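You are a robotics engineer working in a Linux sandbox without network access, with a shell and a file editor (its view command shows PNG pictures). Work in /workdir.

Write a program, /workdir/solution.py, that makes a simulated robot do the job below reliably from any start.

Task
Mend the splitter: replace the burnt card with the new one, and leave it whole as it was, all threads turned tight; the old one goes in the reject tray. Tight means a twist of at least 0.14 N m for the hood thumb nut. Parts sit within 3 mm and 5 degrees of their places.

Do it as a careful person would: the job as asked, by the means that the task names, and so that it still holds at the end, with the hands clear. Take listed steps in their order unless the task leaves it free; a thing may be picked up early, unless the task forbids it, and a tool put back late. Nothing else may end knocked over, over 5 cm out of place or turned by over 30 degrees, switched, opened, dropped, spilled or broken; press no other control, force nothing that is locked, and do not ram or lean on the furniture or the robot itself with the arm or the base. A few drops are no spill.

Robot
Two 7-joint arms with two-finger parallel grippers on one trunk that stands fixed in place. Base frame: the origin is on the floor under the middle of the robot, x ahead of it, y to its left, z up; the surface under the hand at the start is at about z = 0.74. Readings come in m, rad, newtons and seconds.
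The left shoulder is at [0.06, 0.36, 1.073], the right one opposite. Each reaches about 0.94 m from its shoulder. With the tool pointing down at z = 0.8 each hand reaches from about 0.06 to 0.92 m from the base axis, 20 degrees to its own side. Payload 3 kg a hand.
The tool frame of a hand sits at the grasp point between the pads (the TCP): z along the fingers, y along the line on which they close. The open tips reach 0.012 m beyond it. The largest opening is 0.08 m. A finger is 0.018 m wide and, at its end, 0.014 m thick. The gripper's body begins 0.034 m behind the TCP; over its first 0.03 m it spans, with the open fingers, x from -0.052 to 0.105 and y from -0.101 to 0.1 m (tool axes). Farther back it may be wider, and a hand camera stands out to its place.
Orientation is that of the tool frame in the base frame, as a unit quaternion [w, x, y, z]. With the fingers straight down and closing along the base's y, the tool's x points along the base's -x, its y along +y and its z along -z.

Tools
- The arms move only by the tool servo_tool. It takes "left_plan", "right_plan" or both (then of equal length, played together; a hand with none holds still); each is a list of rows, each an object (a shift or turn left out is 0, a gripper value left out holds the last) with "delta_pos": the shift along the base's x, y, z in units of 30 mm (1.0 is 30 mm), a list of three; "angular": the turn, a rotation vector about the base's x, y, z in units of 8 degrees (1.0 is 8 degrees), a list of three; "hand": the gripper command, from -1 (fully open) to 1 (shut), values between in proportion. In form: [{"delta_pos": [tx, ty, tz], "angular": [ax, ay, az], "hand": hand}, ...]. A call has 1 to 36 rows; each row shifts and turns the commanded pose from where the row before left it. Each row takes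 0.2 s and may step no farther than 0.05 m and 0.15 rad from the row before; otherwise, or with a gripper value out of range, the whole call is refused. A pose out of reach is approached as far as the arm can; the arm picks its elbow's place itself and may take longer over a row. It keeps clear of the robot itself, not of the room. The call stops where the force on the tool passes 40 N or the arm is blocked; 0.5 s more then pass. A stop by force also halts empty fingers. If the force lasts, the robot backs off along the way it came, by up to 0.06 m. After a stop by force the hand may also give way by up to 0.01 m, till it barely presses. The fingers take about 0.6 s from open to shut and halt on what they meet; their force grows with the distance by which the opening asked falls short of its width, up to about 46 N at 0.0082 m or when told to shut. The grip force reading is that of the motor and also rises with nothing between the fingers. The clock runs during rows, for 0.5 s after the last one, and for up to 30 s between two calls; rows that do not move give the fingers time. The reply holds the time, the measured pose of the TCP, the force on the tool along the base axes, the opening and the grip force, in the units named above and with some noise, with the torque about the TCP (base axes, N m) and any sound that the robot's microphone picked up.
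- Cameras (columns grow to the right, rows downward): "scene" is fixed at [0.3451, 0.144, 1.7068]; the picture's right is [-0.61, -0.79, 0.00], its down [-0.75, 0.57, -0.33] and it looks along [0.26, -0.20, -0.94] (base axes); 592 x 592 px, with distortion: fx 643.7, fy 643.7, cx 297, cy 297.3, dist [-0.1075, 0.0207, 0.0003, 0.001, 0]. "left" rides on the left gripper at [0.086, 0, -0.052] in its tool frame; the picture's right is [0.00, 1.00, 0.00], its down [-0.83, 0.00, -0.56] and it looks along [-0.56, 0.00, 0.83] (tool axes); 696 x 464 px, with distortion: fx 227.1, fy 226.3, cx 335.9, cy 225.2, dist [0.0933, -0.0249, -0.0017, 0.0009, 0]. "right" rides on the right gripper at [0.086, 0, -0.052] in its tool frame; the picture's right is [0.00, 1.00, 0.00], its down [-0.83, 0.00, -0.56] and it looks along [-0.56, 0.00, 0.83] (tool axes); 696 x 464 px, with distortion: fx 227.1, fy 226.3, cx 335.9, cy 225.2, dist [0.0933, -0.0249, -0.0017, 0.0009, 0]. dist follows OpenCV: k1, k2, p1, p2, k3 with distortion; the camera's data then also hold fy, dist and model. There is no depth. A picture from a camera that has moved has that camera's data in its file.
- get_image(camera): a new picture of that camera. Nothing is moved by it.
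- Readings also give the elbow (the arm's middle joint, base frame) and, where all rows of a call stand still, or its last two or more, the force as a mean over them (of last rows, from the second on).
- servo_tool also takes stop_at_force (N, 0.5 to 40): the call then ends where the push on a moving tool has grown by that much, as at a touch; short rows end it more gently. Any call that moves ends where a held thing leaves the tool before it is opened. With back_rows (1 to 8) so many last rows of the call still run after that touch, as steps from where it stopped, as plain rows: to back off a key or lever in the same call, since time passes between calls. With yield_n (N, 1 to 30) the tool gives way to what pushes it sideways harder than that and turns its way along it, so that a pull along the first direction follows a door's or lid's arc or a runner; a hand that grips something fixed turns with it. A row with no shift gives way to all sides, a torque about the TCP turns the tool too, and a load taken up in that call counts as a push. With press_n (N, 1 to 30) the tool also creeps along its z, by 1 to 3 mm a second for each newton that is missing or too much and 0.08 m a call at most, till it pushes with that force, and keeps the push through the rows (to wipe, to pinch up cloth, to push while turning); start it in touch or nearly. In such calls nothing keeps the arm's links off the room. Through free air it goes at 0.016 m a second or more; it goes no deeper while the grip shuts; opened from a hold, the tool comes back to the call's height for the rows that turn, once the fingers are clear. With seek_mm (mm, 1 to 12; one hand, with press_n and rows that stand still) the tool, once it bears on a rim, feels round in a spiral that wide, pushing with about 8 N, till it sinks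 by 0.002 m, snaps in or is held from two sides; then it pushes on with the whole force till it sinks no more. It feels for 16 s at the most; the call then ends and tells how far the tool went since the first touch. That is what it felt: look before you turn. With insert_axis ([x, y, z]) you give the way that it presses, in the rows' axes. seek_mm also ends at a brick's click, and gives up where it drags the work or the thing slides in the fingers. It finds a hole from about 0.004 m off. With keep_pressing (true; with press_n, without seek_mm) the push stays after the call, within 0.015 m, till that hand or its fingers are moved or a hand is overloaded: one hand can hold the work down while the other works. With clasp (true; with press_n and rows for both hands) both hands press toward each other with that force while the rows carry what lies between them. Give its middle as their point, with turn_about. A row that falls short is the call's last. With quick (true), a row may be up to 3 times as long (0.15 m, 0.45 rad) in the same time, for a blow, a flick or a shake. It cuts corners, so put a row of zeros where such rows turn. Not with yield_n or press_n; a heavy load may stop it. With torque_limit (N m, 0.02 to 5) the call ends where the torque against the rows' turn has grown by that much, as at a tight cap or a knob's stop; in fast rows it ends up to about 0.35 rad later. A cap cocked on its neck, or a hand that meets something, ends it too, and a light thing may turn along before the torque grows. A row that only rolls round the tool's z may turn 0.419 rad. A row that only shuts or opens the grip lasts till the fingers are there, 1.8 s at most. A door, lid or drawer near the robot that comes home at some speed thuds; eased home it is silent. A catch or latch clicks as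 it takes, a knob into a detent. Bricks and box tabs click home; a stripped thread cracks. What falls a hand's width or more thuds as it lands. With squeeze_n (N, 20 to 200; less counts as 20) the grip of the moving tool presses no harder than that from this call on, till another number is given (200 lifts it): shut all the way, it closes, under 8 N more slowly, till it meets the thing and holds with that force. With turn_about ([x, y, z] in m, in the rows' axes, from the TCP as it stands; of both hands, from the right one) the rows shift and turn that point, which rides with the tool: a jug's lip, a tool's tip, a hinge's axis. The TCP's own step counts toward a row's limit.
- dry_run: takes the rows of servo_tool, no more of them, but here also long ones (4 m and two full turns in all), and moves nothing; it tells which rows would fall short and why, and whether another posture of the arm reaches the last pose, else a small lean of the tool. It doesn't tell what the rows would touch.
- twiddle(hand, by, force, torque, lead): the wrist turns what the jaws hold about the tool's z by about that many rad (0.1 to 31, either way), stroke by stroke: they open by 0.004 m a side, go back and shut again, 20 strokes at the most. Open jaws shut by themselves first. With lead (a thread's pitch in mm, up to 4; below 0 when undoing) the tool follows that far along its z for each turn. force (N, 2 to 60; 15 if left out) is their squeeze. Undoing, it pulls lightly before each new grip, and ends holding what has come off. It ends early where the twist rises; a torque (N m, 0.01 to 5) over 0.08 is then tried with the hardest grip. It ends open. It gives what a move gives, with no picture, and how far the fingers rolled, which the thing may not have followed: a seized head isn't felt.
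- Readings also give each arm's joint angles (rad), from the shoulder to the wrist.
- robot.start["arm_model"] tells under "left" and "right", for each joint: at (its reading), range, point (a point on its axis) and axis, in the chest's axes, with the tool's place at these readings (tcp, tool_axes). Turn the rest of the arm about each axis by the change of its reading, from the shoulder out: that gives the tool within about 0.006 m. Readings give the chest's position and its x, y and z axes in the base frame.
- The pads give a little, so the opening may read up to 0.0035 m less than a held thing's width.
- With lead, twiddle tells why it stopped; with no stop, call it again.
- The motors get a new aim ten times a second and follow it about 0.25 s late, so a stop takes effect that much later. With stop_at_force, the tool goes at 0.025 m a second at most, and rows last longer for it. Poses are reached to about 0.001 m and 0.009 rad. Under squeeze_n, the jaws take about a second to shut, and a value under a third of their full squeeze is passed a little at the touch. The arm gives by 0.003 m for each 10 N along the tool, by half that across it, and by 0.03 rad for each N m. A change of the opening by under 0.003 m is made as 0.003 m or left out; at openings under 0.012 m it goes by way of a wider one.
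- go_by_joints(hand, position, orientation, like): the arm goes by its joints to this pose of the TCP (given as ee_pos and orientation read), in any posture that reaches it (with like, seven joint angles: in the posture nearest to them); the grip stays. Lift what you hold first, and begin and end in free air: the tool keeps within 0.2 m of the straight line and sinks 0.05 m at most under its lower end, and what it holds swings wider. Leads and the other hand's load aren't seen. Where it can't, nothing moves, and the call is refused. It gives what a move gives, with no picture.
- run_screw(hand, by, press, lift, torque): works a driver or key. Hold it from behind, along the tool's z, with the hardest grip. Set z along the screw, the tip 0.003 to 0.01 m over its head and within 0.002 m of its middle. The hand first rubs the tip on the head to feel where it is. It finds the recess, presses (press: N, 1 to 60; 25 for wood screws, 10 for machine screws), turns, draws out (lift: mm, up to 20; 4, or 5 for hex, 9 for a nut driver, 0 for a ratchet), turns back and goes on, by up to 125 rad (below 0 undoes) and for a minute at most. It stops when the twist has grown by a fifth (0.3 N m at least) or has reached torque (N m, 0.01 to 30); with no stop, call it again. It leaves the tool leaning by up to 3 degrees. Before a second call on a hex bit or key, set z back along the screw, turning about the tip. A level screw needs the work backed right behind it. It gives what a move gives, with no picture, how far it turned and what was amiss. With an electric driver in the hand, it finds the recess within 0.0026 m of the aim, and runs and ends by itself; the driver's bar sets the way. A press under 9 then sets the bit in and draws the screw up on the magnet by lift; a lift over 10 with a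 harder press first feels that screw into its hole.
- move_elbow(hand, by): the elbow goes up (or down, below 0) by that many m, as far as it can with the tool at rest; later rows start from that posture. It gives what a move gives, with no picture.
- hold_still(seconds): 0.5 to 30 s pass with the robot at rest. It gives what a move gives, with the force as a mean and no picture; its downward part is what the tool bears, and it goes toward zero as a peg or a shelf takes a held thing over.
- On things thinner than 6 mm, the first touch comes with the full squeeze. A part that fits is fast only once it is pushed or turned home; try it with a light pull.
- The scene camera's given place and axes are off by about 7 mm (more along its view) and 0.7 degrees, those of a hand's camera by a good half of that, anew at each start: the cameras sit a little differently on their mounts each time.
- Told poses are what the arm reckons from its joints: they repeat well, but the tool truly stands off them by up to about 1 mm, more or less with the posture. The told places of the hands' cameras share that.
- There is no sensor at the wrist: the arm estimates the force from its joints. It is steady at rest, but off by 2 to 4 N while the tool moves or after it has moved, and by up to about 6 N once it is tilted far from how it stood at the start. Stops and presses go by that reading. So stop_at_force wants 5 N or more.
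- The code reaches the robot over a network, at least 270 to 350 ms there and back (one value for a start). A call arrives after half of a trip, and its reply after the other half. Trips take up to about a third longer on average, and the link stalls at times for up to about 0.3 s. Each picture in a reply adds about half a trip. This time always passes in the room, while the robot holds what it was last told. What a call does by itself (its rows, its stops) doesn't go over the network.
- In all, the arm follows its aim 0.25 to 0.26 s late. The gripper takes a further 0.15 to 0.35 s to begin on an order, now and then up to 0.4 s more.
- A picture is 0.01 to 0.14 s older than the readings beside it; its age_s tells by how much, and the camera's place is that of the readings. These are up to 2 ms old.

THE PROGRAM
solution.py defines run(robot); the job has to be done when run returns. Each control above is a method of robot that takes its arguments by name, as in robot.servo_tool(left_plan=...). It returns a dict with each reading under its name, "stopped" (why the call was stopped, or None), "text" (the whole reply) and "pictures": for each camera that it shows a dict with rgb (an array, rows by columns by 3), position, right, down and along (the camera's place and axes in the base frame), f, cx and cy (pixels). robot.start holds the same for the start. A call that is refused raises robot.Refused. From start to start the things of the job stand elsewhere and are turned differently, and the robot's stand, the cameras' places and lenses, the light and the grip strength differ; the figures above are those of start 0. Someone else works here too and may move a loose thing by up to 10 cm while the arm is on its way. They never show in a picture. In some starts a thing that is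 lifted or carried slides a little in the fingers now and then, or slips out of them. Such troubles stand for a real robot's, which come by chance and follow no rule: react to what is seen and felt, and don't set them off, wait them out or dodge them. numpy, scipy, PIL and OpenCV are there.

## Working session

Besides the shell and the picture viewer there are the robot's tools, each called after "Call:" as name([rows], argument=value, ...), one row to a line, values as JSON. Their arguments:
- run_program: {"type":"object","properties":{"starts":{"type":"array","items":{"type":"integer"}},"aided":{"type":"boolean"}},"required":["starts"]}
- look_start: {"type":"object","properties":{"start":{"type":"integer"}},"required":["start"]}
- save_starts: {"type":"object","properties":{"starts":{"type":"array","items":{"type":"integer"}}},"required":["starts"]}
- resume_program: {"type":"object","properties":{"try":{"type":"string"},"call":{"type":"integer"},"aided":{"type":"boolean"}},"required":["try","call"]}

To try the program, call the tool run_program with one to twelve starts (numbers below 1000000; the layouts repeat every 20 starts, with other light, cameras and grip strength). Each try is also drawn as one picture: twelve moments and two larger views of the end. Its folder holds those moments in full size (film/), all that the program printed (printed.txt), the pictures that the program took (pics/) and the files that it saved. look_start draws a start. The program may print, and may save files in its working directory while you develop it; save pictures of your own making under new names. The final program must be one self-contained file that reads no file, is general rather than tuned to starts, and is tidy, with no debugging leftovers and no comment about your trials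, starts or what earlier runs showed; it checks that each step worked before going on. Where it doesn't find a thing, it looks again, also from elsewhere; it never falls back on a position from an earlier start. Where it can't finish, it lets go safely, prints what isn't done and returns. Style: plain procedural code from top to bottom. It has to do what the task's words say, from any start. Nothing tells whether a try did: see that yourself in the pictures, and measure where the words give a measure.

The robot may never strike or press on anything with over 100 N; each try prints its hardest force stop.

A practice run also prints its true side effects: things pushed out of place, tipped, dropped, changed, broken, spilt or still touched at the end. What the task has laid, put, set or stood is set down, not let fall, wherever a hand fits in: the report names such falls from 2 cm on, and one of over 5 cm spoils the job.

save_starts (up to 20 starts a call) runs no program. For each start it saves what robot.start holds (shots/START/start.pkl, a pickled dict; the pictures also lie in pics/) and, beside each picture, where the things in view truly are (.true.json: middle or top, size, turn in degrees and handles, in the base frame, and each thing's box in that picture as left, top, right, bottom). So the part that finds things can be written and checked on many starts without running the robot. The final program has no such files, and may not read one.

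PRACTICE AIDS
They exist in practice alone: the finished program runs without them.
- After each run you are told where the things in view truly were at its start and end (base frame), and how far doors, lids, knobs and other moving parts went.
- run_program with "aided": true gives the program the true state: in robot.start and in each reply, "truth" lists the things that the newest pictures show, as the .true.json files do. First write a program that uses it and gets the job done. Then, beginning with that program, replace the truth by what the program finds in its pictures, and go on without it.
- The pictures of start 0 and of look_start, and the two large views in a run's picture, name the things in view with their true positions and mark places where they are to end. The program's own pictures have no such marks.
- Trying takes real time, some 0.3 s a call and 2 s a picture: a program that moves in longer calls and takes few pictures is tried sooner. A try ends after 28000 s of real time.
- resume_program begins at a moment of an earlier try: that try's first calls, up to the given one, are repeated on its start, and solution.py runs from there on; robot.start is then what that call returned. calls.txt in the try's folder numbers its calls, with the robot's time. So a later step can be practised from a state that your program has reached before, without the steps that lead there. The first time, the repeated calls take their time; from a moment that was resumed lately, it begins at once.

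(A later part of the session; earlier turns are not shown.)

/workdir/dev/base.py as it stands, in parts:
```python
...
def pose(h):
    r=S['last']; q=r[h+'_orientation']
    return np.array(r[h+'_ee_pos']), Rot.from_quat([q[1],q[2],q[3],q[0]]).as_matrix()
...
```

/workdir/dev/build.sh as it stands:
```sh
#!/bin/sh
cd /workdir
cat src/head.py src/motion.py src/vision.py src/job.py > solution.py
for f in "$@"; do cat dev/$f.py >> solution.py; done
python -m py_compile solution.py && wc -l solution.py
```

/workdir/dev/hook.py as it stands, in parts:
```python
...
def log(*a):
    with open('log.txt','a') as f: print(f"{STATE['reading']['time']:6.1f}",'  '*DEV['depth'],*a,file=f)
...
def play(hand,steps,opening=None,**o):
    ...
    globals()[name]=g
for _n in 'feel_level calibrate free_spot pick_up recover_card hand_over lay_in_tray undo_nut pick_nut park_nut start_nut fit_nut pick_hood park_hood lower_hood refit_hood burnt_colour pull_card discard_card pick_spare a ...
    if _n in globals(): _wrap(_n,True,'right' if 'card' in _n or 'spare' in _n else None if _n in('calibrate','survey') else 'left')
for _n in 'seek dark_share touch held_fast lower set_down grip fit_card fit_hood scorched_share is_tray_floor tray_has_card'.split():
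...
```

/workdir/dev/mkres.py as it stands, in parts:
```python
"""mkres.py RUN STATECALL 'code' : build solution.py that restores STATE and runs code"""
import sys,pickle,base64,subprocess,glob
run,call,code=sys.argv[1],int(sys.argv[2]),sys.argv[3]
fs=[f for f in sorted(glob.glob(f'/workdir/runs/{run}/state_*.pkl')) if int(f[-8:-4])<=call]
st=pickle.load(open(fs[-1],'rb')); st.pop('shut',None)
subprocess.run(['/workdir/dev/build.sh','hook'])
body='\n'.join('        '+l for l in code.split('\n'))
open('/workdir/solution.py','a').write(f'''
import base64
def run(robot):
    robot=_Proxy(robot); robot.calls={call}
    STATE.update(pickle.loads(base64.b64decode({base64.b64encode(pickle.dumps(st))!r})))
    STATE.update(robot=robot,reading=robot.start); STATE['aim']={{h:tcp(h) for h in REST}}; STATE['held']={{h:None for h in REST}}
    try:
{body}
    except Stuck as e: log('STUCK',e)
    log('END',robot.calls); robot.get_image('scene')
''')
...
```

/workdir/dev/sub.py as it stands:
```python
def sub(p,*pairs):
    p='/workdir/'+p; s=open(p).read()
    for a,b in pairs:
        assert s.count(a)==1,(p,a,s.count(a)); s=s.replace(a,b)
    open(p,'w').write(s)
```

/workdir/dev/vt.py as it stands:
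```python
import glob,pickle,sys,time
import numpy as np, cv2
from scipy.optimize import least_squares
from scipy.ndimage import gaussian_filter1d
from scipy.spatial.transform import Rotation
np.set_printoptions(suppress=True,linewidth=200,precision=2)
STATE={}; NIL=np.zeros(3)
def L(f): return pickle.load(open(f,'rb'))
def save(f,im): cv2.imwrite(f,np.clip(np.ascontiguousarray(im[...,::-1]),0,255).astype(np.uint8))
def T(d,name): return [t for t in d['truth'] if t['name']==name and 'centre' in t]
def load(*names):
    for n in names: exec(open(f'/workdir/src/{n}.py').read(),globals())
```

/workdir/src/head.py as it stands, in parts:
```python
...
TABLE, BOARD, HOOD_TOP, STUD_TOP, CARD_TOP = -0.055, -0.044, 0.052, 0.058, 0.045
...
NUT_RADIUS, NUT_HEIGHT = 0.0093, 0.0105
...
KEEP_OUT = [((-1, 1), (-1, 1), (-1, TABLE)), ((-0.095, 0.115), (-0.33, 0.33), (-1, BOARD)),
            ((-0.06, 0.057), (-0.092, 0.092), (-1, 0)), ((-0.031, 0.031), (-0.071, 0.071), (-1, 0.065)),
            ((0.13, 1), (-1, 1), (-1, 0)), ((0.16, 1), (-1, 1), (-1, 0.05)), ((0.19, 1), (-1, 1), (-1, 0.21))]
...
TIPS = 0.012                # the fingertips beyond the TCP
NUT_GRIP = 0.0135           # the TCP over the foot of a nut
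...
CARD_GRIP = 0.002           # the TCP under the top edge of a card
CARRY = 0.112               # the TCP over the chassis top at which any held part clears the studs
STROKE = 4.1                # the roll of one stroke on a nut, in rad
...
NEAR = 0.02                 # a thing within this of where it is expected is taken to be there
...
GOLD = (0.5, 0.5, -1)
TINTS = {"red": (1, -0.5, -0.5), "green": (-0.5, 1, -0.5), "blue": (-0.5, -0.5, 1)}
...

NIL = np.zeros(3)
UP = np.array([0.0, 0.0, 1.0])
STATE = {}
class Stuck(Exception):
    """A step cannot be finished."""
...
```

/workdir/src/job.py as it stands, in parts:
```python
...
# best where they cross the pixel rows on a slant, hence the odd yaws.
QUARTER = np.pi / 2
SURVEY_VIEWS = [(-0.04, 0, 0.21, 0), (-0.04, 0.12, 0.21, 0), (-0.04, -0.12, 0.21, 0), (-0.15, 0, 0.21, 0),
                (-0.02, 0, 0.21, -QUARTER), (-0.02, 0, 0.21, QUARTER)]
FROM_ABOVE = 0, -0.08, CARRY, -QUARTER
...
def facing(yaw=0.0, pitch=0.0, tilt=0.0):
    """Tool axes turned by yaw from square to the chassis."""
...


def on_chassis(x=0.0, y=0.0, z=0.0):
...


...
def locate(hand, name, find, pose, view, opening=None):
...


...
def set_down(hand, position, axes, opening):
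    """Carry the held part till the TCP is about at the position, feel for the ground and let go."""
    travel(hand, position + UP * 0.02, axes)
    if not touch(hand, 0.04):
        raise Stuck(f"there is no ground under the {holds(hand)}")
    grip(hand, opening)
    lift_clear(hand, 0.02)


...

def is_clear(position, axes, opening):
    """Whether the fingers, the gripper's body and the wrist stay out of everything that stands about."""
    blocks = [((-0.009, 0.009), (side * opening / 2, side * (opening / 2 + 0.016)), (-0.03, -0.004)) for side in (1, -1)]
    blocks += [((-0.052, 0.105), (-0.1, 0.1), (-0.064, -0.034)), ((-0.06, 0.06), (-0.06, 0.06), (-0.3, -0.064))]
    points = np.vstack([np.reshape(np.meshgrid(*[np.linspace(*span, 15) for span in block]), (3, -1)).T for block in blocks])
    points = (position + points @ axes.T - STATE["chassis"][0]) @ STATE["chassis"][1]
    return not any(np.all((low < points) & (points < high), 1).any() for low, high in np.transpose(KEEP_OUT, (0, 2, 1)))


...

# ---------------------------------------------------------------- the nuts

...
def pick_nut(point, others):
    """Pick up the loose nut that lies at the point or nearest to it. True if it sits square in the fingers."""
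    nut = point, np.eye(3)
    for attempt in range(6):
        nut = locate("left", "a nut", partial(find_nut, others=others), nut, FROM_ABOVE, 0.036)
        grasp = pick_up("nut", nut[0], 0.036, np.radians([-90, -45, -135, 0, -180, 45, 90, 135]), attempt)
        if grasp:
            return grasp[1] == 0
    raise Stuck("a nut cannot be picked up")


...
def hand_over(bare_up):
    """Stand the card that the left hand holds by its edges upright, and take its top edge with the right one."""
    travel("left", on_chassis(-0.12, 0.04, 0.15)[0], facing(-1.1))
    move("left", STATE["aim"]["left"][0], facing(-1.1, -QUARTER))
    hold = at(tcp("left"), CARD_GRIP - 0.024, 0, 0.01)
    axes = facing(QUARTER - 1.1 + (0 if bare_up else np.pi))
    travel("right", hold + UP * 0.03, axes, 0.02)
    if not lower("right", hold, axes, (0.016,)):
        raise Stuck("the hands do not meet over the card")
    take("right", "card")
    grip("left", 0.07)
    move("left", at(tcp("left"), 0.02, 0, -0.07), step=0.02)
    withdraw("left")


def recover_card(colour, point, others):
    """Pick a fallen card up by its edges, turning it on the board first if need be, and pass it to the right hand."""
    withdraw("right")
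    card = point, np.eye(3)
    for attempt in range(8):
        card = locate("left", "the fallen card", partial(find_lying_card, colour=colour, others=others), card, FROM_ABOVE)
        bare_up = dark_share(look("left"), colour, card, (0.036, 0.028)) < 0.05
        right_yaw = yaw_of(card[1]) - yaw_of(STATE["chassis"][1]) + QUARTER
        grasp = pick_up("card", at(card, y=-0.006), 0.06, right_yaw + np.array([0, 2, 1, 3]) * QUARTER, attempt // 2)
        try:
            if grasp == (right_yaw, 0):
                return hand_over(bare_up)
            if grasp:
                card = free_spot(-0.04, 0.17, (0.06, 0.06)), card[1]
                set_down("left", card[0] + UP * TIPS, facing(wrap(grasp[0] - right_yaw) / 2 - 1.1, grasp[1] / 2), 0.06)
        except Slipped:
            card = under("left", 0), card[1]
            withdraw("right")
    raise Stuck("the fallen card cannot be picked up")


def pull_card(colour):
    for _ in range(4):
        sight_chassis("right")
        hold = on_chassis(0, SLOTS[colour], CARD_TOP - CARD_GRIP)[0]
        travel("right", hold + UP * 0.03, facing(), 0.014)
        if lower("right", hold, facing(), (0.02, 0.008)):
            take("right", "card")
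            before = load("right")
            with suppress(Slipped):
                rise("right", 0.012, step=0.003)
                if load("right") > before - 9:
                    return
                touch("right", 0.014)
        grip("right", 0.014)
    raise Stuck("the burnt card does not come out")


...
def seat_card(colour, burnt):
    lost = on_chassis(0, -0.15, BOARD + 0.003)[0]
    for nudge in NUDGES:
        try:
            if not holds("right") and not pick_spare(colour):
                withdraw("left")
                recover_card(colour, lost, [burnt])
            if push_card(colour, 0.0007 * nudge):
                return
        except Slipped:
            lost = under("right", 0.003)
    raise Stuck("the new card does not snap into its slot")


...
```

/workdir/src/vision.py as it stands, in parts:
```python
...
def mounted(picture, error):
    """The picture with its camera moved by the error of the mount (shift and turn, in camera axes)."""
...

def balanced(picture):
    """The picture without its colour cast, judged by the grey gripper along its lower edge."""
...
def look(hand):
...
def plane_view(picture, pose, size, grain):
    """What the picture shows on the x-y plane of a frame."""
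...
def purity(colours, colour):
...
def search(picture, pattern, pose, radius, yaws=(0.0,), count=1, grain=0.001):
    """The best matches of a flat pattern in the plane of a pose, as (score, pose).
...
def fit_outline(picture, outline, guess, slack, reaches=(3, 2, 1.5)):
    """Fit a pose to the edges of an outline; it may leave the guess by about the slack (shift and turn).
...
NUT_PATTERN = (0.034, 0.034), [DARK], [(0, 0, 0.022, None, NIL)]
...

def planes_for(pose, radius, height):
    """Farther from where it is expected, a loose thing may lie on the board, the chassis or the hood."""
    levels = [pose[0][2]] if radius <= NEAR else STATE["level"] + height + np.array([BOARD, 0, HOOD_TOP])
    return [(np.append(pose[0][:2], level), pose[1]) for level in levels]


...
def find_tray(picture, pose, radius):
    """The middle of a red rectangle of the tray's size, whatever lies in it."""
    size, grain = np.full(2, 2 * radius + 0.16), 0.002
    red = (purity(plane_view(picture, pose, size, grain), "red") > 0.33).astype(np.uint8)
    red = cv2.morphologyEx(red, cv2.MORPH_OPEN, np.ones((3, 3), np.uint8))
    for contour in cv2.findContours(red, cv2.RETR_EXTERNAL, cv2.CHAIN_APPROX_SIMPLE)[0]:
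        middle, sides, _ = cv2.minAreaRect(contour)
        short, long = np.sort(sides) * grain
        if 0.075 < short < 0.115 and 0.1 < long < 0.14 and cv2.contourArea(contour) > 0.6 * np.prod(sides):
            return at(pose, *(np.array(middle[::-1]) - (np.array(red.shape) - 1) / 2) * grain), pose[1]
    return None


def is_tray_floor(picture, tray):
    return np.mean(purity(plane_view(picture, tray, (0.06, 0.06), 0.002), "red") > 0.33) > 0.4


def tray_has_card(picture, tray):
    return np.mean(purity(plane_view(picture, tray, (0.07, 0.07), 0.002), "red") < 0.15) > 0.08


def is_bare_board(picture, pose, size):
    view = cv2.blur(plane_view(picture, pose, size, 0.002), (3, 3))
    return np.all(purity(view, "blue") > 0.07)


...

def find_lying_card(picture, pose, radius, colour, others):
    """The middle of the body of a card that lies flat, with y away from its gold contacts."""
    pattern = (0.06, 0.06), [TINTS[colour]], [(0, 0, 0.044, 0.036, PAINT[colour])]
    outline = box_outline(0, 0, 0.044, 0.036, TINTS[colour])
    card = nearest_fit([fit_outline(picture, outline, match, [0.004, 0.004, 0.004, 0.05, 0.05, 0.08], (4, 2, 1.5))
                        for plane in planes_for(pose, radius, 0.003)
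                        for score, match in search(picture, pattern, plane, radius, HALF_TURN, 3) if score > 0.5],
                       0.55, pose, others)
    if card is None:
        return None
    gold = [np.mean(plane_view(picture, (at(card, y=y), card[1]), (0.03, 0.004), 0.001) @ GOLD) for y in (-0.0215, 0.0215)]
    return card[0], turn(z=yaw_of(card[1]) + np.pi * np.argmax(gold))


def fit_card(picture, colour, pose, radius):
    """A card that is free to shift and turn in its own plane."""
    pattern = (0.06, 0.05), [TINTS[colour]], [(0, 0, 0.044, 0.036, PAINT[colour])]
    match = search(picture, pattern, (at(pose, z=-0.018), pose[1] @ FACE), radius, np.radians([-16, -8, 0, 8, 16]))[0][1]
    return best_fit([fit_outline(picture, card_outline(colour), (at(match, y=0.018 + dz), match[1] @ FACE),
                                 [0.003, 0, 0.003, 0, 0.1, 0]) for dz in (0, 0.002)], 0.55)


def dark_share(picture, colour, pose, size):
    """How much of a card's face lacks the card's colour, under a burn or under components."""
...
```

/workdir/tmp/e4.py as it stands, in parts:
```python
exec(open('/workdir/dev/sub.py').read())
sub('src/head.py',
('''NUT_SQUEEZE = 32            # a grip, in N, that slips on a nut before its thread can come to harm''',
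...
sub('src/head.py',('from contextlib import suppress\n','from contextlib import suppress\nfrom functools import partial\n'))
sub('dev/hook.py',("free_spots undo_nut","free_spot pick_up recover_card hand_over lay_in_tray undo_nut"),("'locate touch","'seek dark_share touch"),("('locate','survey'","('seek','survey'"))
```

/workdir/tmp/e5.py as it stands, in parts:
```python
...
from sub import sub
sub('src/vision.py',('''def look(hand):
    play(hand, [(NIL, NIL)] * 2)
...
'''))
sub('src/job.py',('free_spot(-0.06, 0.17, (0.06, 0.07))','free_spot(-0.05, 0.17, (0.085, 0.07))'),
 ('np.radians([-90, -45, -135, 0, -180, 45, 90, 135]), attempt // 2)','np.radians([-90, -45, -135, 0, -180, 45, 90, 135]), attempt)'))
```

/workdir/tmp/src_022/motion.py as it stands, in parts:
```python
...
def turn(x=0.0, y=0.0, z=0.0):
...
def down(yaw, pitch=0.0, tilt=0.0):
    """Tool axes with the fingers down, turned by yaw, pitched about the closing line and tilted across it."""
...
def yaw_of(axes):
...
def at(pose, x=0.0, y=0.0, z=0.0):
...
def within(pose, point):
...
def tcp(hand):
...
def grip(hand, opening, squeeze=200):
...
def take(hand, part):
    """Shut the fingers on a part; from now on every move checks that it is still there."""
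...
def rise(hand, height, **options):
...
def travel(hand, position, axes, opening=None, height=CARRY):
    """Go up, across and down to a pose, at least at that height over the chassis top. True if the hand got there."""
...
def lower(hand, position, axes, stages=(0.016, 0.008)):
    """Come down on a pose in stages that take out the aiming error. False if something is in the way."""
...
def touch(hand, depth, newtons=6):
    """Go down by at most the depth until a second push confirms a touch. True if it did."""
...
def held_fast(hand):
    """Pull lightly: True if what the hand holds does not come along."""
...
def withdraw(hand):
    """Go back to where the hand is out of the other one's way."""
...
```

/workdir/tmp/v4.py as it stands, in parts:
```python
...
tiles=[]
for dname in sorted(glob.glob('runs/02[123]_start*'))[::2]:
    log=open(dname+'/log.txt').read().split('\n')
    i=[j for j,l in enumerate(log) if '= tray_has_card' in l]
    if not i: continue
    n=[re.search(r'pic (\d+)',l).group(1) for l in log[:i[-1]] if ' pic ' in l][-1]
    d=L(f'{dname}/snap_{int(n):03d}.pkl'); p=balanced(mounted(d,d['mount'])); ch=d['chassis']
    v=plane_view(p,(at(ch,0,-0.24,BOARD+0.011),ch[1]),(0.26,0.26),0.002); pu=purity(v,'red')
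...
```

View /workdir/tmp/a.png

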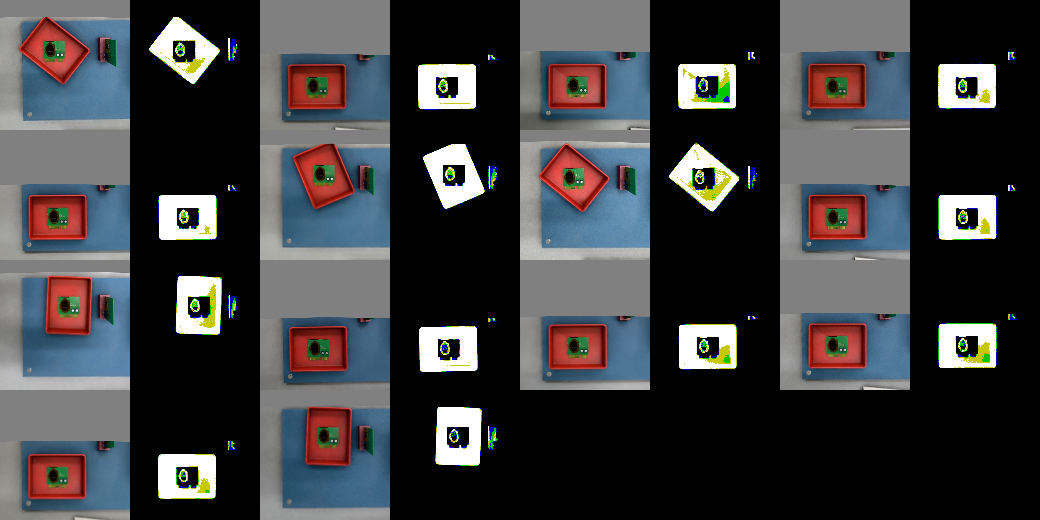

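```bash
cd /workdir && cat > tmp/e6.py <<'E'
import sys; sys.path.insert(0,'dev')
from sub import sub
sub('src/vision.py',('grain), "red") > 0.33).astype','grain), "red") > 0.3).astype'),
 ('0.002), "red") > 0.33) > 0.4','0.002), "red") > 0.2) > 0.4'),
 ('"red") < 0.15) > 0.08','"red") < 0.1) > 0.08'),
 ('purity(view, "blue") > 0.07','purity(view, "blue") > 0.06'))
E
python tmp/e6.py; python dev/mkres.py 022_start102 234 "STATE['held']['right']='card'
travel('right', on_chassis(0.03,-0.14,CARRY)[0], facing(0.2))
grip('right',0.03)
play('right',[(NIL,NIL)]*5)
seat_card('green', on_chassis(0.04,-0.255,BOARD)[0])"
```

```text
1190 solution.py
/workdir/runs/022_start102/state_0227.pkl
```

Call:
resume_program(try="022_start102", call=234, aided=true)

```text
start 102: the program ran to its end; ended at 723 s after 153 calls; force stops 1, the hardest at 40 N; side effects: vs hood is still touched; picture: runs/024_start102/film.png
truly, at the start (base frame, m): card hood middle [0.615, 0.12, 0.821], turned -90.0 degrees; card middle [0.58, -0.043, 0.777], turned -90.0 degrees; hood thumb nut middle [0.615, 0.176, 0.852], turned -90.0 degrees; hood thumb nut middle [0.615, 0.064, 0.852], turned -90.0 degrees; reject tray top [0.655, -0.135, 0.755], turned -90.0 degrees; splitter chassis middle [0.613, 0.12, 0.802], turned -90.0 degrees; reject tray middle [0.655, -0.135, 0.762], turned -90.0 degrees; repair board middle [0.625, 0.12, 0.751], turned -90.0 degrees; splitter leaflet middle [0.861, 0.069, 0.873], turned -93.0 degrees
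truly, at the end (base frame, m): card hood middle [0.636, 0.361, 0.777], turned -90.0 degrees; card middle [0.615, 0.147, 0.819], turned -90.0 degrees; card middle [0.575, 0.4, 0.753], turned 128.0 degrees; card middle [0.615, 0.087, 0.819], turned -90.0 degrees; hood thumb nut middle [0.557, 0.289, 0.756], turned 81.0 degrees; hood thumb nut middle [0.556, 0.359, 0.756], turned 88.0 degrees; burnt card middle [0.659, -0.136, 0.759], turned -180.0 degrees; reject tray top [0.655, -0.135, 0.755], turned -90.0 degrees; splitter chassis middle [0.614, 0.12, 0.802], turned -90.0 degrees; repair board middle [0.625, 0.12, 0.751], turned -90.0 degrees; reject tray middle [0.655, -0.135, 0.762], turned -90.0 degrees; splitter leaflet middle [0.861, 0.069, 0.873], turned -93.0 degrees
```

```bash
cd /workdir && cat > dev/lg.sh <<'E'
#!/bin/sh
sed -E 's/F=\[[^]]*\] Mz=[^ ]*//; s/ +/ /g; s/(left|right) \[[0-9., -]*\] ?//' /workdir/runs/$1*/log.txt | grep -v -E "= (grip|fit_hood|dark_share)" | cut -c1-${2:-150}
E
chmod +x dev/lg.sh; dev/lg.sh 024 | head -70
```

```text
 445.6 EV r p=[643.9 -20. 906.5]r[ 0.3 -0.1 11.7] w=0.0296 g=0.0 {'squeeze_n': 200} ['heard: thud']
 447.5 > seat_card green [ 654.5 -134.7 750.9] call 238
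 447.5 > pick_spare green call 238
 449.9 pic 1 call 241 hood[636, 361, 777]y-90t0 card[615, 147, 819]y-90t0 card[650, -45, 753]y21t92 card[615, 87, 819]y-90t0 nut[557, 289, 756]y81t0 n
 449.9 > survey right . [614.2 -29.8 798.9]r[0. 0. 0.1] call 241
 454.3 pic 2 call 244 
 458.1 pic 3 call 247 
 462.7 pic 4 call 250 
 466.5 pic 5 call 253 
 472.3 pic 6 call 256 
 479.9 pic 7 call 259 
 479.9 < survey -> None 
 479.9 = seek right 0.0140 -> None 
 479.9 < pick_spare -> False r p=[ 593.6 -30.5 1005.1]r[ 0.3 -0.1 90.1] w=0.0138 g=0.0
 481.9 > recover_card green [614.2 -29.8 753.9] [[ 654.5 -134.7 750.9]] call 260
 489.8 pic 8 call 264 
 493.8 pic 9 call 267 notebook[950, -370, 746]y-98t0
 493.8 = seek left -> [650. -49.9 757. ]r[ -0. -0. -169.8] 
 495.6 pic 10 call 269 
 495.6 > pick_up card [648.9 -44. 757. ] 0.0600 . 0 call 269
 506.1 = lower left -> True l p=[648.7 -43.9 777.2]r[ 0.3 0. 100. ] w=0.0598 g=0.0
 508.9 = touch left 0.0300 -> True l p=[648.5 -43.7 775.4]r[ 0.3 0. 100. ] w=0.0598 g=0.2
 513.0 SLIPPED l p=[648.4 -44.1 800.1]r[ 0.3 0. 100. ] w=0.0 g=37.7 [] call 278
 513.0 < pick_up -> None l p=[648.4 -44.1 800.1]r[ 0.3 0. 100. ] w=0.0 g=37.7
 521.3 pic 11 call 282 card[650, -45, 753]y22t92
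 521.3 = seek left -> [650. -50.1 757.2]r[ -0. -0. -169.7] 
 523.2 pic 12 call 284 
 523.2 > pick_up card [648.9 -44.2 757.2] 0.0600 . 0 call 284
 533.5 = lower left -> True l p=[648.3 -44. 777.4]r[ 0. -0.3 100.2] w=0.0598 g=0.0
 536.6 = touch left 0.0300 -> True l p=[648.4 -44. 775.3]r[ 0.1 0. 100.1] w=0.0598 g=0.3
 540.4 SLIPPED l p=[648.2 -44.4 799.7]r[ 0.1 0. 100.1] w=0.0 g=31.6 [] call 293
 540.4 < pick_up -> None l p=[648.2 -44.4 799.7]r[ 0.1 0. 100.1] w=0.0 g=31.6
 548.6 pic 13 call 297 
 548.6 = seek left -> [650.1 -49.7 757.3]r[ -0. -0. -169.7] 
 550.5 pic 14 call 299 
 550.5 > pick_up card [649. -43.8 757.3] 0.0600 . 1 call 299
 560.9 = lower left -> True l p=[648.9 -44.3 777.9]r[ 0.3 0.1 100.4] w=0.0603 g=0.0
 564.1 = touch left 0.0300 -> True l p=[648.6 -44. 775.1]r[ 0.3 0.1 100.4] w=0.0603 g=0.6
 568.6 SLIPPED l p=[649.1 -43.7 799.3]r[ 0. 0. 100.4] w=0.0 g=37.3 [] call 308
 568.6 < pick_up -> None l p=[649.1 -43.7 799.3]r[ 0. 0. 100.4] w=0.0 g=37.3
 576.9 pic 15 call 312 
 576.9 = seek left -> [649.9 -49.7 757.2]r[ -0. -0. -169.8] 
 578.7 pic 16 call 314 
 578.7 > pick_up card [648.8 -43.8 757.2] 0.0600 . 1 call 314
 589.0 = lower left -> True l p=[648.8 -43.9 777.2]r[ -0.3 -0.1 100.1] w=0.0598 g=0.1
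 592.3 = touch left 0.0300 -> True l p=[649.1 -43.7 775.3]r[ 0.1 0.1 100. ] w=0.0598 g=0.3
 596.4 SLIPPED l p=[648.8 -43.7 800.3]r[ 0. 0.1 100. ] w=0.0 g=36.7 [] call 323
 596.4 < pick_up -> None l p=[648.8 -43.7 800.3]r[ 0. 0.1 100. ] w=0.0 g=36.7
 604.9 pic 17 call 327 
 604.9 = seek left -> [649.9 -49.7 757.3]r[ -0. -0. -169.7] 
 606.7 pic 18 call 329 
 606.7 > pick_up card [648.8 -43.8 757.3] 0.0600 . 2 call 329
 617.1 = lower left -> True l p=[648.2 -43.6 777. ]r[ -0.1 -0.1 100.3] w=0.0598 g=0.2
 620.3 = touch left 0.0300 -> True l p=[648.3 -43.3 775.2]r[ 0. 0.1 100.1] w=0.0598 g=0.1
 624.4 SLIPPED l p=[648.7 -43.9 800. ]r[ 0. 0.1 100.1] w=0.0 g=33.9 [] call 338
 624.4 < pick_up -> None l p=[648.7 -43.9 800. ]r[ 0. 0.1 100.1] w=0.0 g=33.9
 632.9 pic 19 call 342 
 632.9 = seek left -> [650. -49.8 758. ]r[ -0. -0. -169.7] 
 634.7 pic 20 call 344 
 634.7 > pick_up card [649. -43.9 758. ] 0.0600 . 2 call 344
 645.1 = lower left -> True l p=[649.3 -44.3 778.5]r[ 0. 0.3 100.1] w=0.0595 g=0.1
 648.3 = touch left 0.0300 -> True l p=[649.1 -44.1 775.1]r[ 0.1 0.1 100.1] w=0.0595 g=0.1
 652.5 SLIPPED l p=[649.2 -43.5 799.4]r[ 0.1 0.1 100.1] w=0.0 g=38.1 [] call 353
 652.5 < pick_up -> None l p=[649.2 -43.5 799.4]r[ 0.1 0.1 100.1] w=0.0 g=38.1
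 660.8 pic 21 call 357 chassis[614, 120, 802]y-90t0
 660.8 = seek left -> [650. -49.6 757.3]r[ -0. -0. -169.8] 
 662.6 pic 22 call 359 
 662.6 > pick_up card [648.9 -43.7 757.3] 0.0600 . 3 call 359
 673.0 = lower left -> True l p=[649.2 -44. 777.7]r[ -0.1 0. 100.1] w=0.0598 g=0.0
 677.3 = touch left 0.0300 -> True l p=[649.4 -43.3 763.3]r[ 0. 0. 100.1] w=0.0598 g=0.1
```

View /workdir/runs/024_start102/film.png

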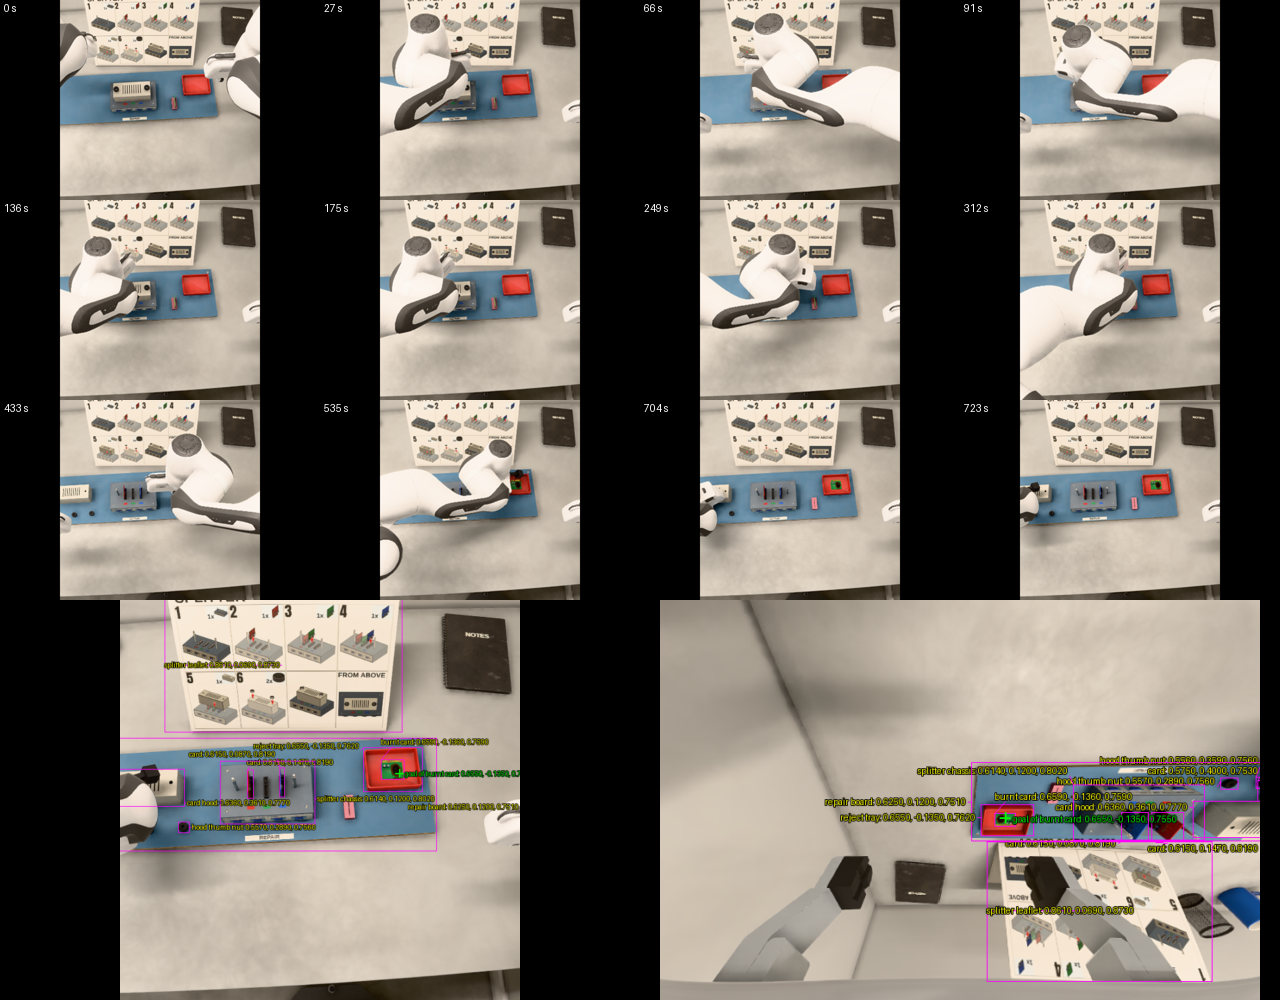

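```bash
cd /workdir && dev/lg.sh 024 170 | tail -n +71; python - <<'E'
exec(open('/workdir/dev/vt.py').read())
ims=[L(f'/workdir/runs/024_start102/snap_{n:03d}.pkl')['rgb'] for n in (10,23)]
save('/workdir/tmp/a.png',np.hstack(ims))
E
```

```text
 681.6 < pick_up -> . l p=[649. -43.8 788.1]r[ 0. 0. 100.1] w=0.0419 g=48.5
 681.6 > free_spot -0.0400 0.1700 . call 368
 692.2 pic 23 call 372 card[630, 348, 956]y-83t91(in l [ 2.5 -0.9 9.8])
 692.2 < free_spot -> [573.2 400.1 750.9] l p=[632.5 348.9 965.8]r[-0.1 0. 0.1] w=0.0419 g=48.4
 703.8 = touch left 0.0400 -> True l p=[572.8 398.8 768.3]r[ 0.5 -0.3 -152.9] w=0.0419 g=48.7
 707.0 = set_down left 0.0600 -> None l p=[572.6 399.1 787.6]r[ -0.2 -0.2 -152.9] w=0.0598 g=0.0
 712.5 pic 24 call 382 card[575, 400, 753]y128t92
 712.5 = seek left -> [570.9 396.8 752.5]r[ 0. 0. 117.2] 
 714.3 pic 25 call 384 
 714.3 > pick_up card [576.2 399.5 752.5] 0.0600 . 3 call 384
 722.8 FULL ['stopped in row 5 (left hand): the force on the tool passed its limit at 40 N (the readings are from after the stop); the commanded pose is now the measured 
 722.8 EV l p=[577.4 401.5 815.3]r[ -0.1 0.3 117.3] w=0.0567 g=0.4 {} ['stopped in row 5 (left hand): the force on the tool passed its limit at 40 N (the readings are fro
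 722.8 < pick_up -> None l p=[577.4 401.5 815.3]r[ -0.1 0.3 117.3] w=0.0567 g=0.4
 722.8 STUCK the fallen card cannot be picked up
 722.8 END 386
 722.8 pic 26 call 387 scene BURNT[659, -136, 759]y180t90
```

View /workdir/tmp/a.png

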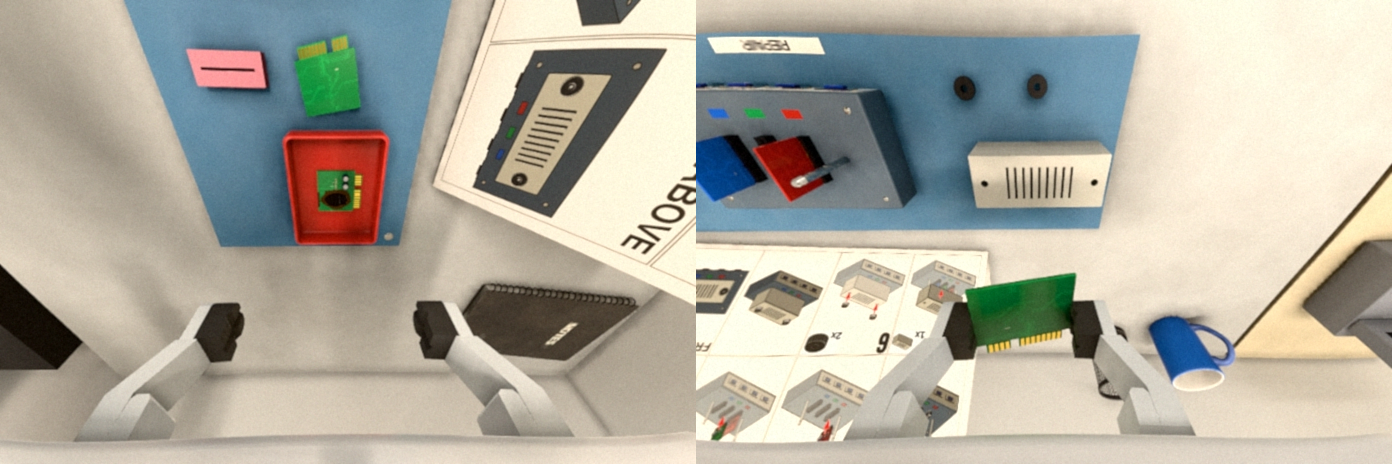

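```bash
cd /workdir && cat > tmp/e7.py <<'E'
import sys,re; sys.path.insert(0,'dev')
from sub import sub
def cut(path,start,end,new):
    s=open(path).read(); i=s.index(start); j=s.index(end,i); open(path,'w').write(s[:i]+new+s[j:])
cut('src/job.py','def is_clear(','# ---------------------------------------------------------------- the nuts','''def overlap(position, axes, opening):
    """How much of the fingers, the gripper's body and the wrist would be inside of what stands about."""
    blocks = [((-0.009, 0.009), (side * opening / 2, side * (opening / 2 + 0.016)), (-0.03, -0.004)) for side in (1, -1)]
    blocks += [((-0.052, 0.105), (-0.1, 0.1), (-0.064, -0.034)), ((-0.06, 0.06), (-0.06, 0.06), (-0.3, -0.064))]
    points = np.vstack([np.reshape(np.meshgrid(*[np.linspace(*span, 15) for span in block]), (3, -1)).T for block in blocks])
    points = (position + points @ axes.T - STATE["chassis"][0]) @ STATE["chassis"][1]
    return sum(np.all((low < points) & (points < high), 1).sum() for low, high in np.transpose(KEEP_OUT, (0, 2, 1)))


def pick_up(hand, part, point, opening, yaws, rank):
    """Take a low part off the ground, by the grasp of that rank in clearance. Gives its pitch, or None if it missed."""
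    grasps = sorted(((yaw, pitch) for pitch in (0, 0.3, -0.3, 0.55) for yaw in yaws),
                    key=lambda grasp: overlap(point - 0.01 * facing(*grasp)[:, 2], facing(*grasp), opening))
    yaw, pitch = grasps[rank % len(grasps)]
    axes = facing(yaw, pitch)
    position = point - 0.008 * axes[:, 2]
    if travel(hand, position + UP * 0.08, axes, opening):
        lower(hand, position + UP * 0.012, axes, (0.03, 0.01))
        if touch(hand, 0.035):
            rise(hand, NUT_GRIP - TIPS if part == "nut" else 0)
            take(hand, part)
            with suppress(Slipped):
                if not held_fast(hand):
                    rise(hand, 0.02, step=0.01)
                    return pitch
            grip(hand, opening)
    return None


''')
sub('src/job.py',('''        grasp = pick_up("nut", nut[0], 0.036, np.radians([-90, -45, -135, 0, -180, 45, 90, 135]), attempt)
        if grasp:
            return grasp[1] == 0
''','''        pitch = pick_up("left", "nut", nut[0], 0.036, np.radians([-90, -45, -135, 0, -180, 45, 90, 135]), attempt)
        if pitch is not None:
            return pitch == 0
'''))
cut('src/job.py','def recover_card(','def pull_card(','''def pinch_card(hand, find, point, turns):
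    """Pick a fallen card up by two of its edges, the hand turned by one of the turns. Tells the picture and the pose."""
    card = point, np.eye(3)
    for attempt in range(8):
        card = locate(hand, "the fallen card", find, card, FROM_ABOVE)
        picture = look(hand)
        yaws = yaw_of(card[1]) - yaw_of(STATE["chassis"][1]) + QUARTER + np.radians(turns)
        if pick_up(hand, "card", at(card, y=-0.006), 0.054, yaws, attempt if len(turns) > 1 else 0) is not None:
            return picture, card
    raise Stuck("the fallen card cannot be picked up")


def recover_card(colour, point, others):
    """Lay a fallen card flat on the table, where the left hand has room to take it and pass it on upright."""
    find, spot = partial(find_fallen_card, colour=colour, others=others), on_chassis(-0.19, -0.17, TABLE)[0]
    withdraw("left")
    pinch_card("right", find, point, [0, 180, 90, 270])
    set_down("right", spot + UP * 0.03, down(yaw_of(tcp("right")[1])), 0.06)
    withdraw("right")
    picture, card = pinch_card("left", find, spot, [0])
    hand_over(dark_share(picture, colour, card, (0.036, 0.028)) < 0.05)


''')
sub('src/job.py',('''    if not touch(hand, 0.04):
        raise Stuck(f"there is no ground''','''    if not touch(hand, 0.05):
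        raise Stuck(f"there is no ground'''),
('''                withdraw("left")
                recover_card(colour, lost, [burnt])''','''                recover_card(colour, lost, [burnt])'''))
cut('src/vision.py','def planes_for(','def is_tray_floor(','''def nearest(poses, pose, others):
    """Of these poses, the one nearest to the given pose that is not at one of the other points."""
    poses = [found for found in poses if all(np.linalg.norm((found[0] - other)[:2]) > 0.014 for other in others)]
    return min(poses, key=lambda found: np.linalg.norm(found[0] - pose[0]), default=None)


def find_nut(picture, pose, radius, others):
    """Farther from where it is expected, a nut may lie on the board, the chassis or the hood."""
    levels = [pose[0][2]] if radius <= NEAR else STATE["level"] + NUT_HEIGHT / 2 + np.array([BOARD, 0, HOOD_TOP])
    fits = [fit_outline(picture, nut_outline, match, [0.004, 0.004, 0.004, 0, 0, 0]) for level in levels
            for score, match in search(picture, NUT_PATTERN, (np.append(pose[0][:2], level), pose[1]), radius, count=4)
            if score > 0.6]
    return nearest([found for share, found, _ in fits if share > 0.7], pose, others)


def patches(picture, pose, radius, colour, least, grain):
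    """The patches of a colour in the plane of a pose, as rectangles: (pose, length along its x, width, share filled)."""
    shows = (purity(plane_view(picture, pose, (2 * radius, 2 * radius), grain), colour) > least).astype(np.uint8)
    shows = cv2.morphologyEx(shows, cv2.MORPH_OPEN, np.ones((3, 3), np.uint8))
    found = []
    for contour in cv2.findContours(shows, cv2.RETR_EXTERNAL, cv2.CHAIN_APPROX_SIMPLE)[0]:
        middle, sides, angle = cv2.minAreaRect(contour[..., ::-1].copy())
        axes = pose[1] @ turn(z=np.radians(angle + 90 * (sides[1] > sides[0])))
        found.append(((at(pose, *(np.array(middle) - (len(shows) - 1) / 2) * grain), axes), (max(sides) + 1) * grain,
                      (min(sides) + 1) * grain, cv2.contourArea(contour) / max(np.prod(sides), 1)))
    return found


def find_tray(picture, pose, radius):
    """The middle of a red rectangle of the tray's size, whatever lies in it."""
    return nearest([(found[0], pose[1]) for found, long, short, share in patches(picture, pose, radius + 0.08, "red", 0.3, 0.002)
                    if 0.075 < short < 0.117 and 0.1 < long < 0.142 and share > 0.6], pose, [])


''')
cut('src/vision.py','def find_lying_card(','def fit_card(','''def find_fallen_card(picture, pose, radius, colour, others):
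    """The middle of a loose card's body, with y away from its gold contacts; how large it shows tells its height."""
    board = np.append(pose[0][:2], STATE["level"] + BOARD), np.eye(3)
    card = nearest([(picture["eye"] + (found[0] - picture["eye"]) * 0.044 / long, found[1])
                    for found, long, short, _ in patches(picture, board, radius + 0.06, colour, 0.1, 0.001)
                    if 0.038 < long < 0.07 and within(STATE["chassis"], found[0])[0] < 0.13], pose, others)
    if card is None:
        return None
    gold = [np.mean(plane_view(picture, (at(card, y=y), card[1]), (0.03, 0.004), 0.001) @ GOLD) for y in (-0.0215, 0.0215)]
    return card[0], card[1] @ turn(z=np.pi * np.argmax(gold))


''')
sub('dev/hook.py',("free_spot pick_up","free_spot pinch_card pick_up"),("'right' if 'card' in _n or 'spare' in _n else None if _n in('calibrate','survey') else 'left'","None if _n in('calibrate','survey','pick_up','pinch_card') else 'right' if 'card' in _n or 'spare' in _n else 'left'"))
E
python tmp/e7.py; cat > tmp/v5.py <<'E'
exec(open('dev/vt.py').read()); load('head','motion','vision')
for n in (1,2,3,4,5,6,7,8,9,10,24):
    d=L(f'runs/024_start102/snap_{n:03d}.pkl'); p=balanced(mounted(d,d['mount'])); STATE.update(level=d['level'],chassis=d['chassis'])
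    pt=np.array([0.614,-0.03,0.754]) if n<24 else np.array([0.57,0.4,0.754])
    c=find_fallen_card(p,(pt,np.eye(3)),0.13,'green',[np.array([0.655,-0.135,0.75])])
    print(n,c and (c[0]*1000,np.degrees(yaw_of(c[1])),dark_share(p,'green',c,(0.036,0.028))),[(np.round(f[0][:2]*1000),round(l*1000),round(s*1000)) for f,l,s,_ in patches(p,(pt,np.eye(3)),0.19,'green',0.1,0.001) if l>0.02])
import re
bad=0
for dname in sorted(glob.glob('runs/02[123]_start*')):
    log=open(dname+'/log.txt').read().split('\n')
    i=[j for j,l in enumerate(log) if '= tray_has_card' in l]
    if not i: continue
    ns=[re.search(r'pic (\d+)',l).group(1) for l in log[:i[-1]] if ' pic ' in l][-4:]
    out=[]
    for n in ns:
        d=L(f'{dname}/snap_{int(n):03d}.pkl'); p=balanced(mounted(d,d['mount'])); ch=d['chassis']
        t=find_tray(p,(at(ch,0,-0.22,BOARD+0.011),ch[1]),0.13); tr=T(d,'reject tray')
        out.append(None if t is None else round(np.linalg.norm(t[0][:2]-tr[0]['centre'][:2])*1000) if tr else '?')
    print(out,end=' ')
E
python tmp/v5.py
```

```text
1 (array([633.59, -34.69, 783.63]), np.float64(8.130102157592773), 0.002976190476190476) [(array([ 658., -137.]), 44, 41), (array([650., -45.]), 51, 49)]
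2 (array([628.69, -43.88, 793.66]), np.float64(-170.5376787185669), 0.0) [(array([ 658., -136.]), 43, 40), (array([650., -46.]), 51, 46)]
3 (array([630.42, -30.95, 790.29]), np.float64(-170.53767776489258), 0.0) [(array([ 658., -137.]), 44, 40), (array([650., -47.]), 50, 46)]
4 (array([635.03, -55.3 , 782.85]), np.float64(-169.6951532363892), 0.0) [(array([ 658., -136.]), 42, 40), (array([651., -45.]), 49, 46)]
5 (array([602.92, -43.85, 807.59]), np.float64(-170.53767776489258), 0.0) [(array([ 659., -136.]), 43, 40), (array([651., -47.]), 53, 44)]
6 (array([644.65, -38.94, 778.47]), np.float64(-170.53767776489258), 0.0) [(array([ 658., -138.]), 43, 41), (array([649., -47.]), 49, 46)]
7 (array([645.52, -54.3 , 774.51]), np.float64(-171.8698968887329), 0.18154761904761904) [(array([ 658., -136.]), 44, 41), (array([649., -50.]), 47, 37)]
8 (array([648.11, -45.05, 767.88]), np.float64(-170.53767776489258), 0.0) [(array([ 658., -138.]), 44, 41), (array([650., -47.]), 47, 46)]
9 (array([650.04, -46.66, 764.58]), np.float64(-79.99201965332033), 0.011904761904761904) [(array([ 656., -138.]), 43, 39), (array([650., -47.]), 46, 46)]
10 (array([650.02, -46.8 , 764.09]), np.float64(-79.99201965332033), 0.010912698412698412) [(array([ 657., -138.]), 43, 40), (array([650., -47.]), 46, 46)]
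24 (array([575.08, 399.11, 760.82]), np.float64(-63.43494987487794), 0.0) [(array([575., 399.]), 46, 45)]
[4, 11, 2, 3] [2, 7, 1, 1] [3, 6, 2, 2] [2, None, 2, 2] [2, None, 2, 2] [3, None, 1, 1] [4, 8, 3, 3] [2, 7, 2, 2] [4, 9, 3, 3] [2, None, 2, 2] [2, 10, 1, 1] [2, 6, 1, 1] [3, 9, 1, 1] [3, None, 2, 2] [4, None, 4, 4] [3, 9, 2, 2] [3, 7, 3, 3] [2, 7, 2, 2] [3, 10, 3, 2] [3, 8, 2, 2] [4, None, 2, 2] [3, None, 2, 2] [4, None, 3, 3] [1, 6, 1, 1] [2, 6, 2, 2] [4, 10, 4, 4] [2, 9, 2, 2] [4, 7, 2, 2] [3, 7, 2, 2] 
```

```bash
cd /workdir && cat > tmp/e8.py <<'E'
import sys,re; sys.path.insert(0,'dev')
from sub import sub
sub('src/vision.py',('''    shows = (purity(plane_view(picture, pose, (2 * radius, 2 * radius), grain), colour) > least).astype(np.uint8)
    shows = cv2.morphologyEx(shows, cv2.MORPH_OPEN, np.ones((3, 3), np.uint8))
''','''    view = plane_view(picture, pose, (2 * radius, 2 * radius), grain)
    shows = (purity(view, colour) > least) & (view.argmax(-1) == np.argmax(TINTS[colour]))
    shows = cv2.morphologyEx(shows.astype(np.uint8), cv2.MORPH_OPEN, np.ones((3, 3), np.uint8))
'''),('''axes), (max(sides) + 1) * grain,
                      (min(sides) + 1) * grain, cv2''','''axes), max(sides) * grain,
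                      min(sides) * grain, cv2'''),('0.075 < short < 0.117 and 0.1 < long < 0.142','0.075 < short < 0.115 and 0.1 < long < 0.14'),
('colour, 0.1, 0.001)','colour, 0.15, 0.001)'))
E
python tmp/e8.py; sed -i "s/'green',0.1,0.001/'green',0.15,0.001/; /^import re/,\$d" tmp/v5.py; python tmp/v5.py | sed 's/array//g; s/np.float64//'
```

```text
1 (([639.65, -40.15, 772.84]), (-170.13419342041016), 0.0) [(([ 671., -148.]), 27, 11), (([ 656., -137.]), 43, 36), (([650., -47.]), 49, 44)]
2 (([636.07, -45.3 , 779.78]), (-171.25383853912356), 0.0) [(([ 658., -136.]), 40, 38), (([650., -47.]), 48, 42)]
3 (([636.18, -36.39, 780.05]), (-172.87498331069946), 0.0) [(([ 671., -147.]), 26, 12), (([ 657., -137.]), 41, 37), (([650., -49.]), 47, 41)]
4 (([666.96, -38.7 , 733.04]), (-81.86989688873292), 0.0) [(([656., -46.]), 40, 36), (([ 656., -136.]), 41, 36)]
5 (([616.  , -44.96, 792.94]), (-170.53767776489258), 0.0) [(([ 658., -136.]), 40, 37), (([651., -47.]), 50, 39)]
6 (([647.85, -46.51, 762.32]), (-170.53767776489258), 0.0) [(([ 656., -138.]), 40, 35), (([649., -49.]), 45, 39)]
7 (([644.86, -65.72, 771.21]), (-16.31385040283203), 0.3482142857142857) [(([ 656., -136.]), 43, 36), (([648., -63.]), 47, 21)]
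8 (([649.66, -48.79, 760.2 ]), (-170.53767776489258), 0.0) [(([ 656., -138.]), 42, 36), (([651., -50.]), 46, 38)]
9 (([650.1 , -49.33, 758.02]), (-171.8698968887329), 0.0) [(([ 656., -138.]), 42, 35), (([650., -49.]), 45, 39)]
10 (([650.1 , -49.34, 758.01]), (-171.8698968887329), 0.0) [(([ 656., -138.]), 42, 35), (([650., -50.]), 45, 39)]
24 (([575.41, 398.78, 752.21]), (-63.43494987487794), 0.0) [(([575., 399.]), 44, 43)]
```

```bash
cd /workdir && cat > tmp/e9.py <<'E'
import sys,re; sys.path.insert(0,'dev')
from sub import sub
def cut(path,start,end,new):
    s=open(path).read(); i=s.index(start); j=s.index(end,i); open(path,'w').write(s[:i]+new+s[j:])
cut('src/vision.py','def find_fallen_card(','def fit_card(','''def find_fallen_card(picture, pose, radius, colour, others):
    """Where to pinch a loose card, with x across it; if it lies flat, y points away from its gold contacts."""
    def gold(card):
        return np.mean(plane_view(picture, (at(card, y=-0.019), card[1]), (0.03, 0.004), 0.001) @ GOLD)

    cards, board = [], (np.append(pose[0][:2], STATE["level"] + BOARD), np.eye(3))
    for patch, long, short, _ in patches(picture, board, radius + 0.06, colour, 0.15, 0.001):
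        if 0.038 < long < 0.07 and within(STATE["chassis"], patch[0])[0] < 0.13:
            # The larger it shows on the plane of the board, the higher it lies.
            card = picture["eye"] + (patch[0] - picture["eye"]) * 0.044 / long, patch[1]
            if short > 0.75 * long:
                card = max(((card[0], card[1] @ turn(z=i * QUARTER)) for i in range(4)), key=gold)
                card = at(card, y=0.022 * short / long - CARD_PINCH), card[1]
            cards.append(card)
    return nearest(cards, pose, others)


''')
sub('src/head.py',('CARRY = 0.112 ','CARD_PINCH = 0.027          # the same where a fallen card is taken by its side edges\nCARRY = 0.112 '),('NIL = np.zeros(3)\n','QUARTER = np.pi / 2\nNIL = np.zeros(3)\n'))
sub('src/job.py',('QUARTER = np.pi / 2\n',''),('at(card, y=-0.006), 0.054','card[0], 0.054'),('CARD_GRIP - 0.024','CARD_GRIP - CARD_PINCH'),
('dark_share(picture, colour, card, (0.036, 0.028))','dark_share(picture, colour, (at(card, y=0.009), card[1]), (0.036, 0.028))'))
sub('src/vision.py',('> 0.014 for other in others','> 0.016 for other in others'))
E
python tmp/e9.py; python tmp/v5.py | sed 's/array//g; s/np.float64//' | cut -c1-70
cat > dev/drop.sh <<'E'
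#!/bin/sh
# drop.sh x y yaw : drop the new card from there
python dev/mkres.py 022_start102 234 "STATE['held']['right']='card'
travel('right', on_chassis($1,$2,CARRY)[0], facing($3))
grip('right',0.03)
play('right',[(NIL,NIL)]*5)
seat_card('green', on_chassis(0.04,-0.255,BOARD)[0])"
E
chmod +x dev/drop.sh; dev/drop.sh 0.03 -0.14 0.2
```

```text
1 (([638.46, -33.3 , 772.84]), (-170.13419342041016), 0.01984126984126
2 (([634.85, -37.33, 779.78]), (-171.25383853912356), 0.07738095238095
3 (([635.06, -27.42, 780.05]), (-172.87498331069946), 0.09722222222222
4 (([665.86, -31.01, 733.04]), (-171.8698968887329), 0.000992063492063
5 (([614.41, -35.4 , 792.94]), (-170.53767776489258), 0.16269841269841
6 (([646.55, -38.69, 762.32]), (-170.53767776489258), 0.01190476190476
7 (([644.86, -65.72, 771.21]), (163.68614959716797), 0.348214285714285
8 (([648.3, -40.6, 760.2]), (-170.53767776489258), 0.02678571428571428
9 (([648.99, -41.54, 758.02]), (-171.8698968887329), 0.018849206349206
10 (([648.99, -41.54, 758.01]), (-171.8698968887329), 0.01984126984126
24 (([570.74, 396.44, 752.21]), (-63.43494987487794), 0.01190476190476
1195 solution.py
/workdir/runs/022_start102/state_0227.pkl
```

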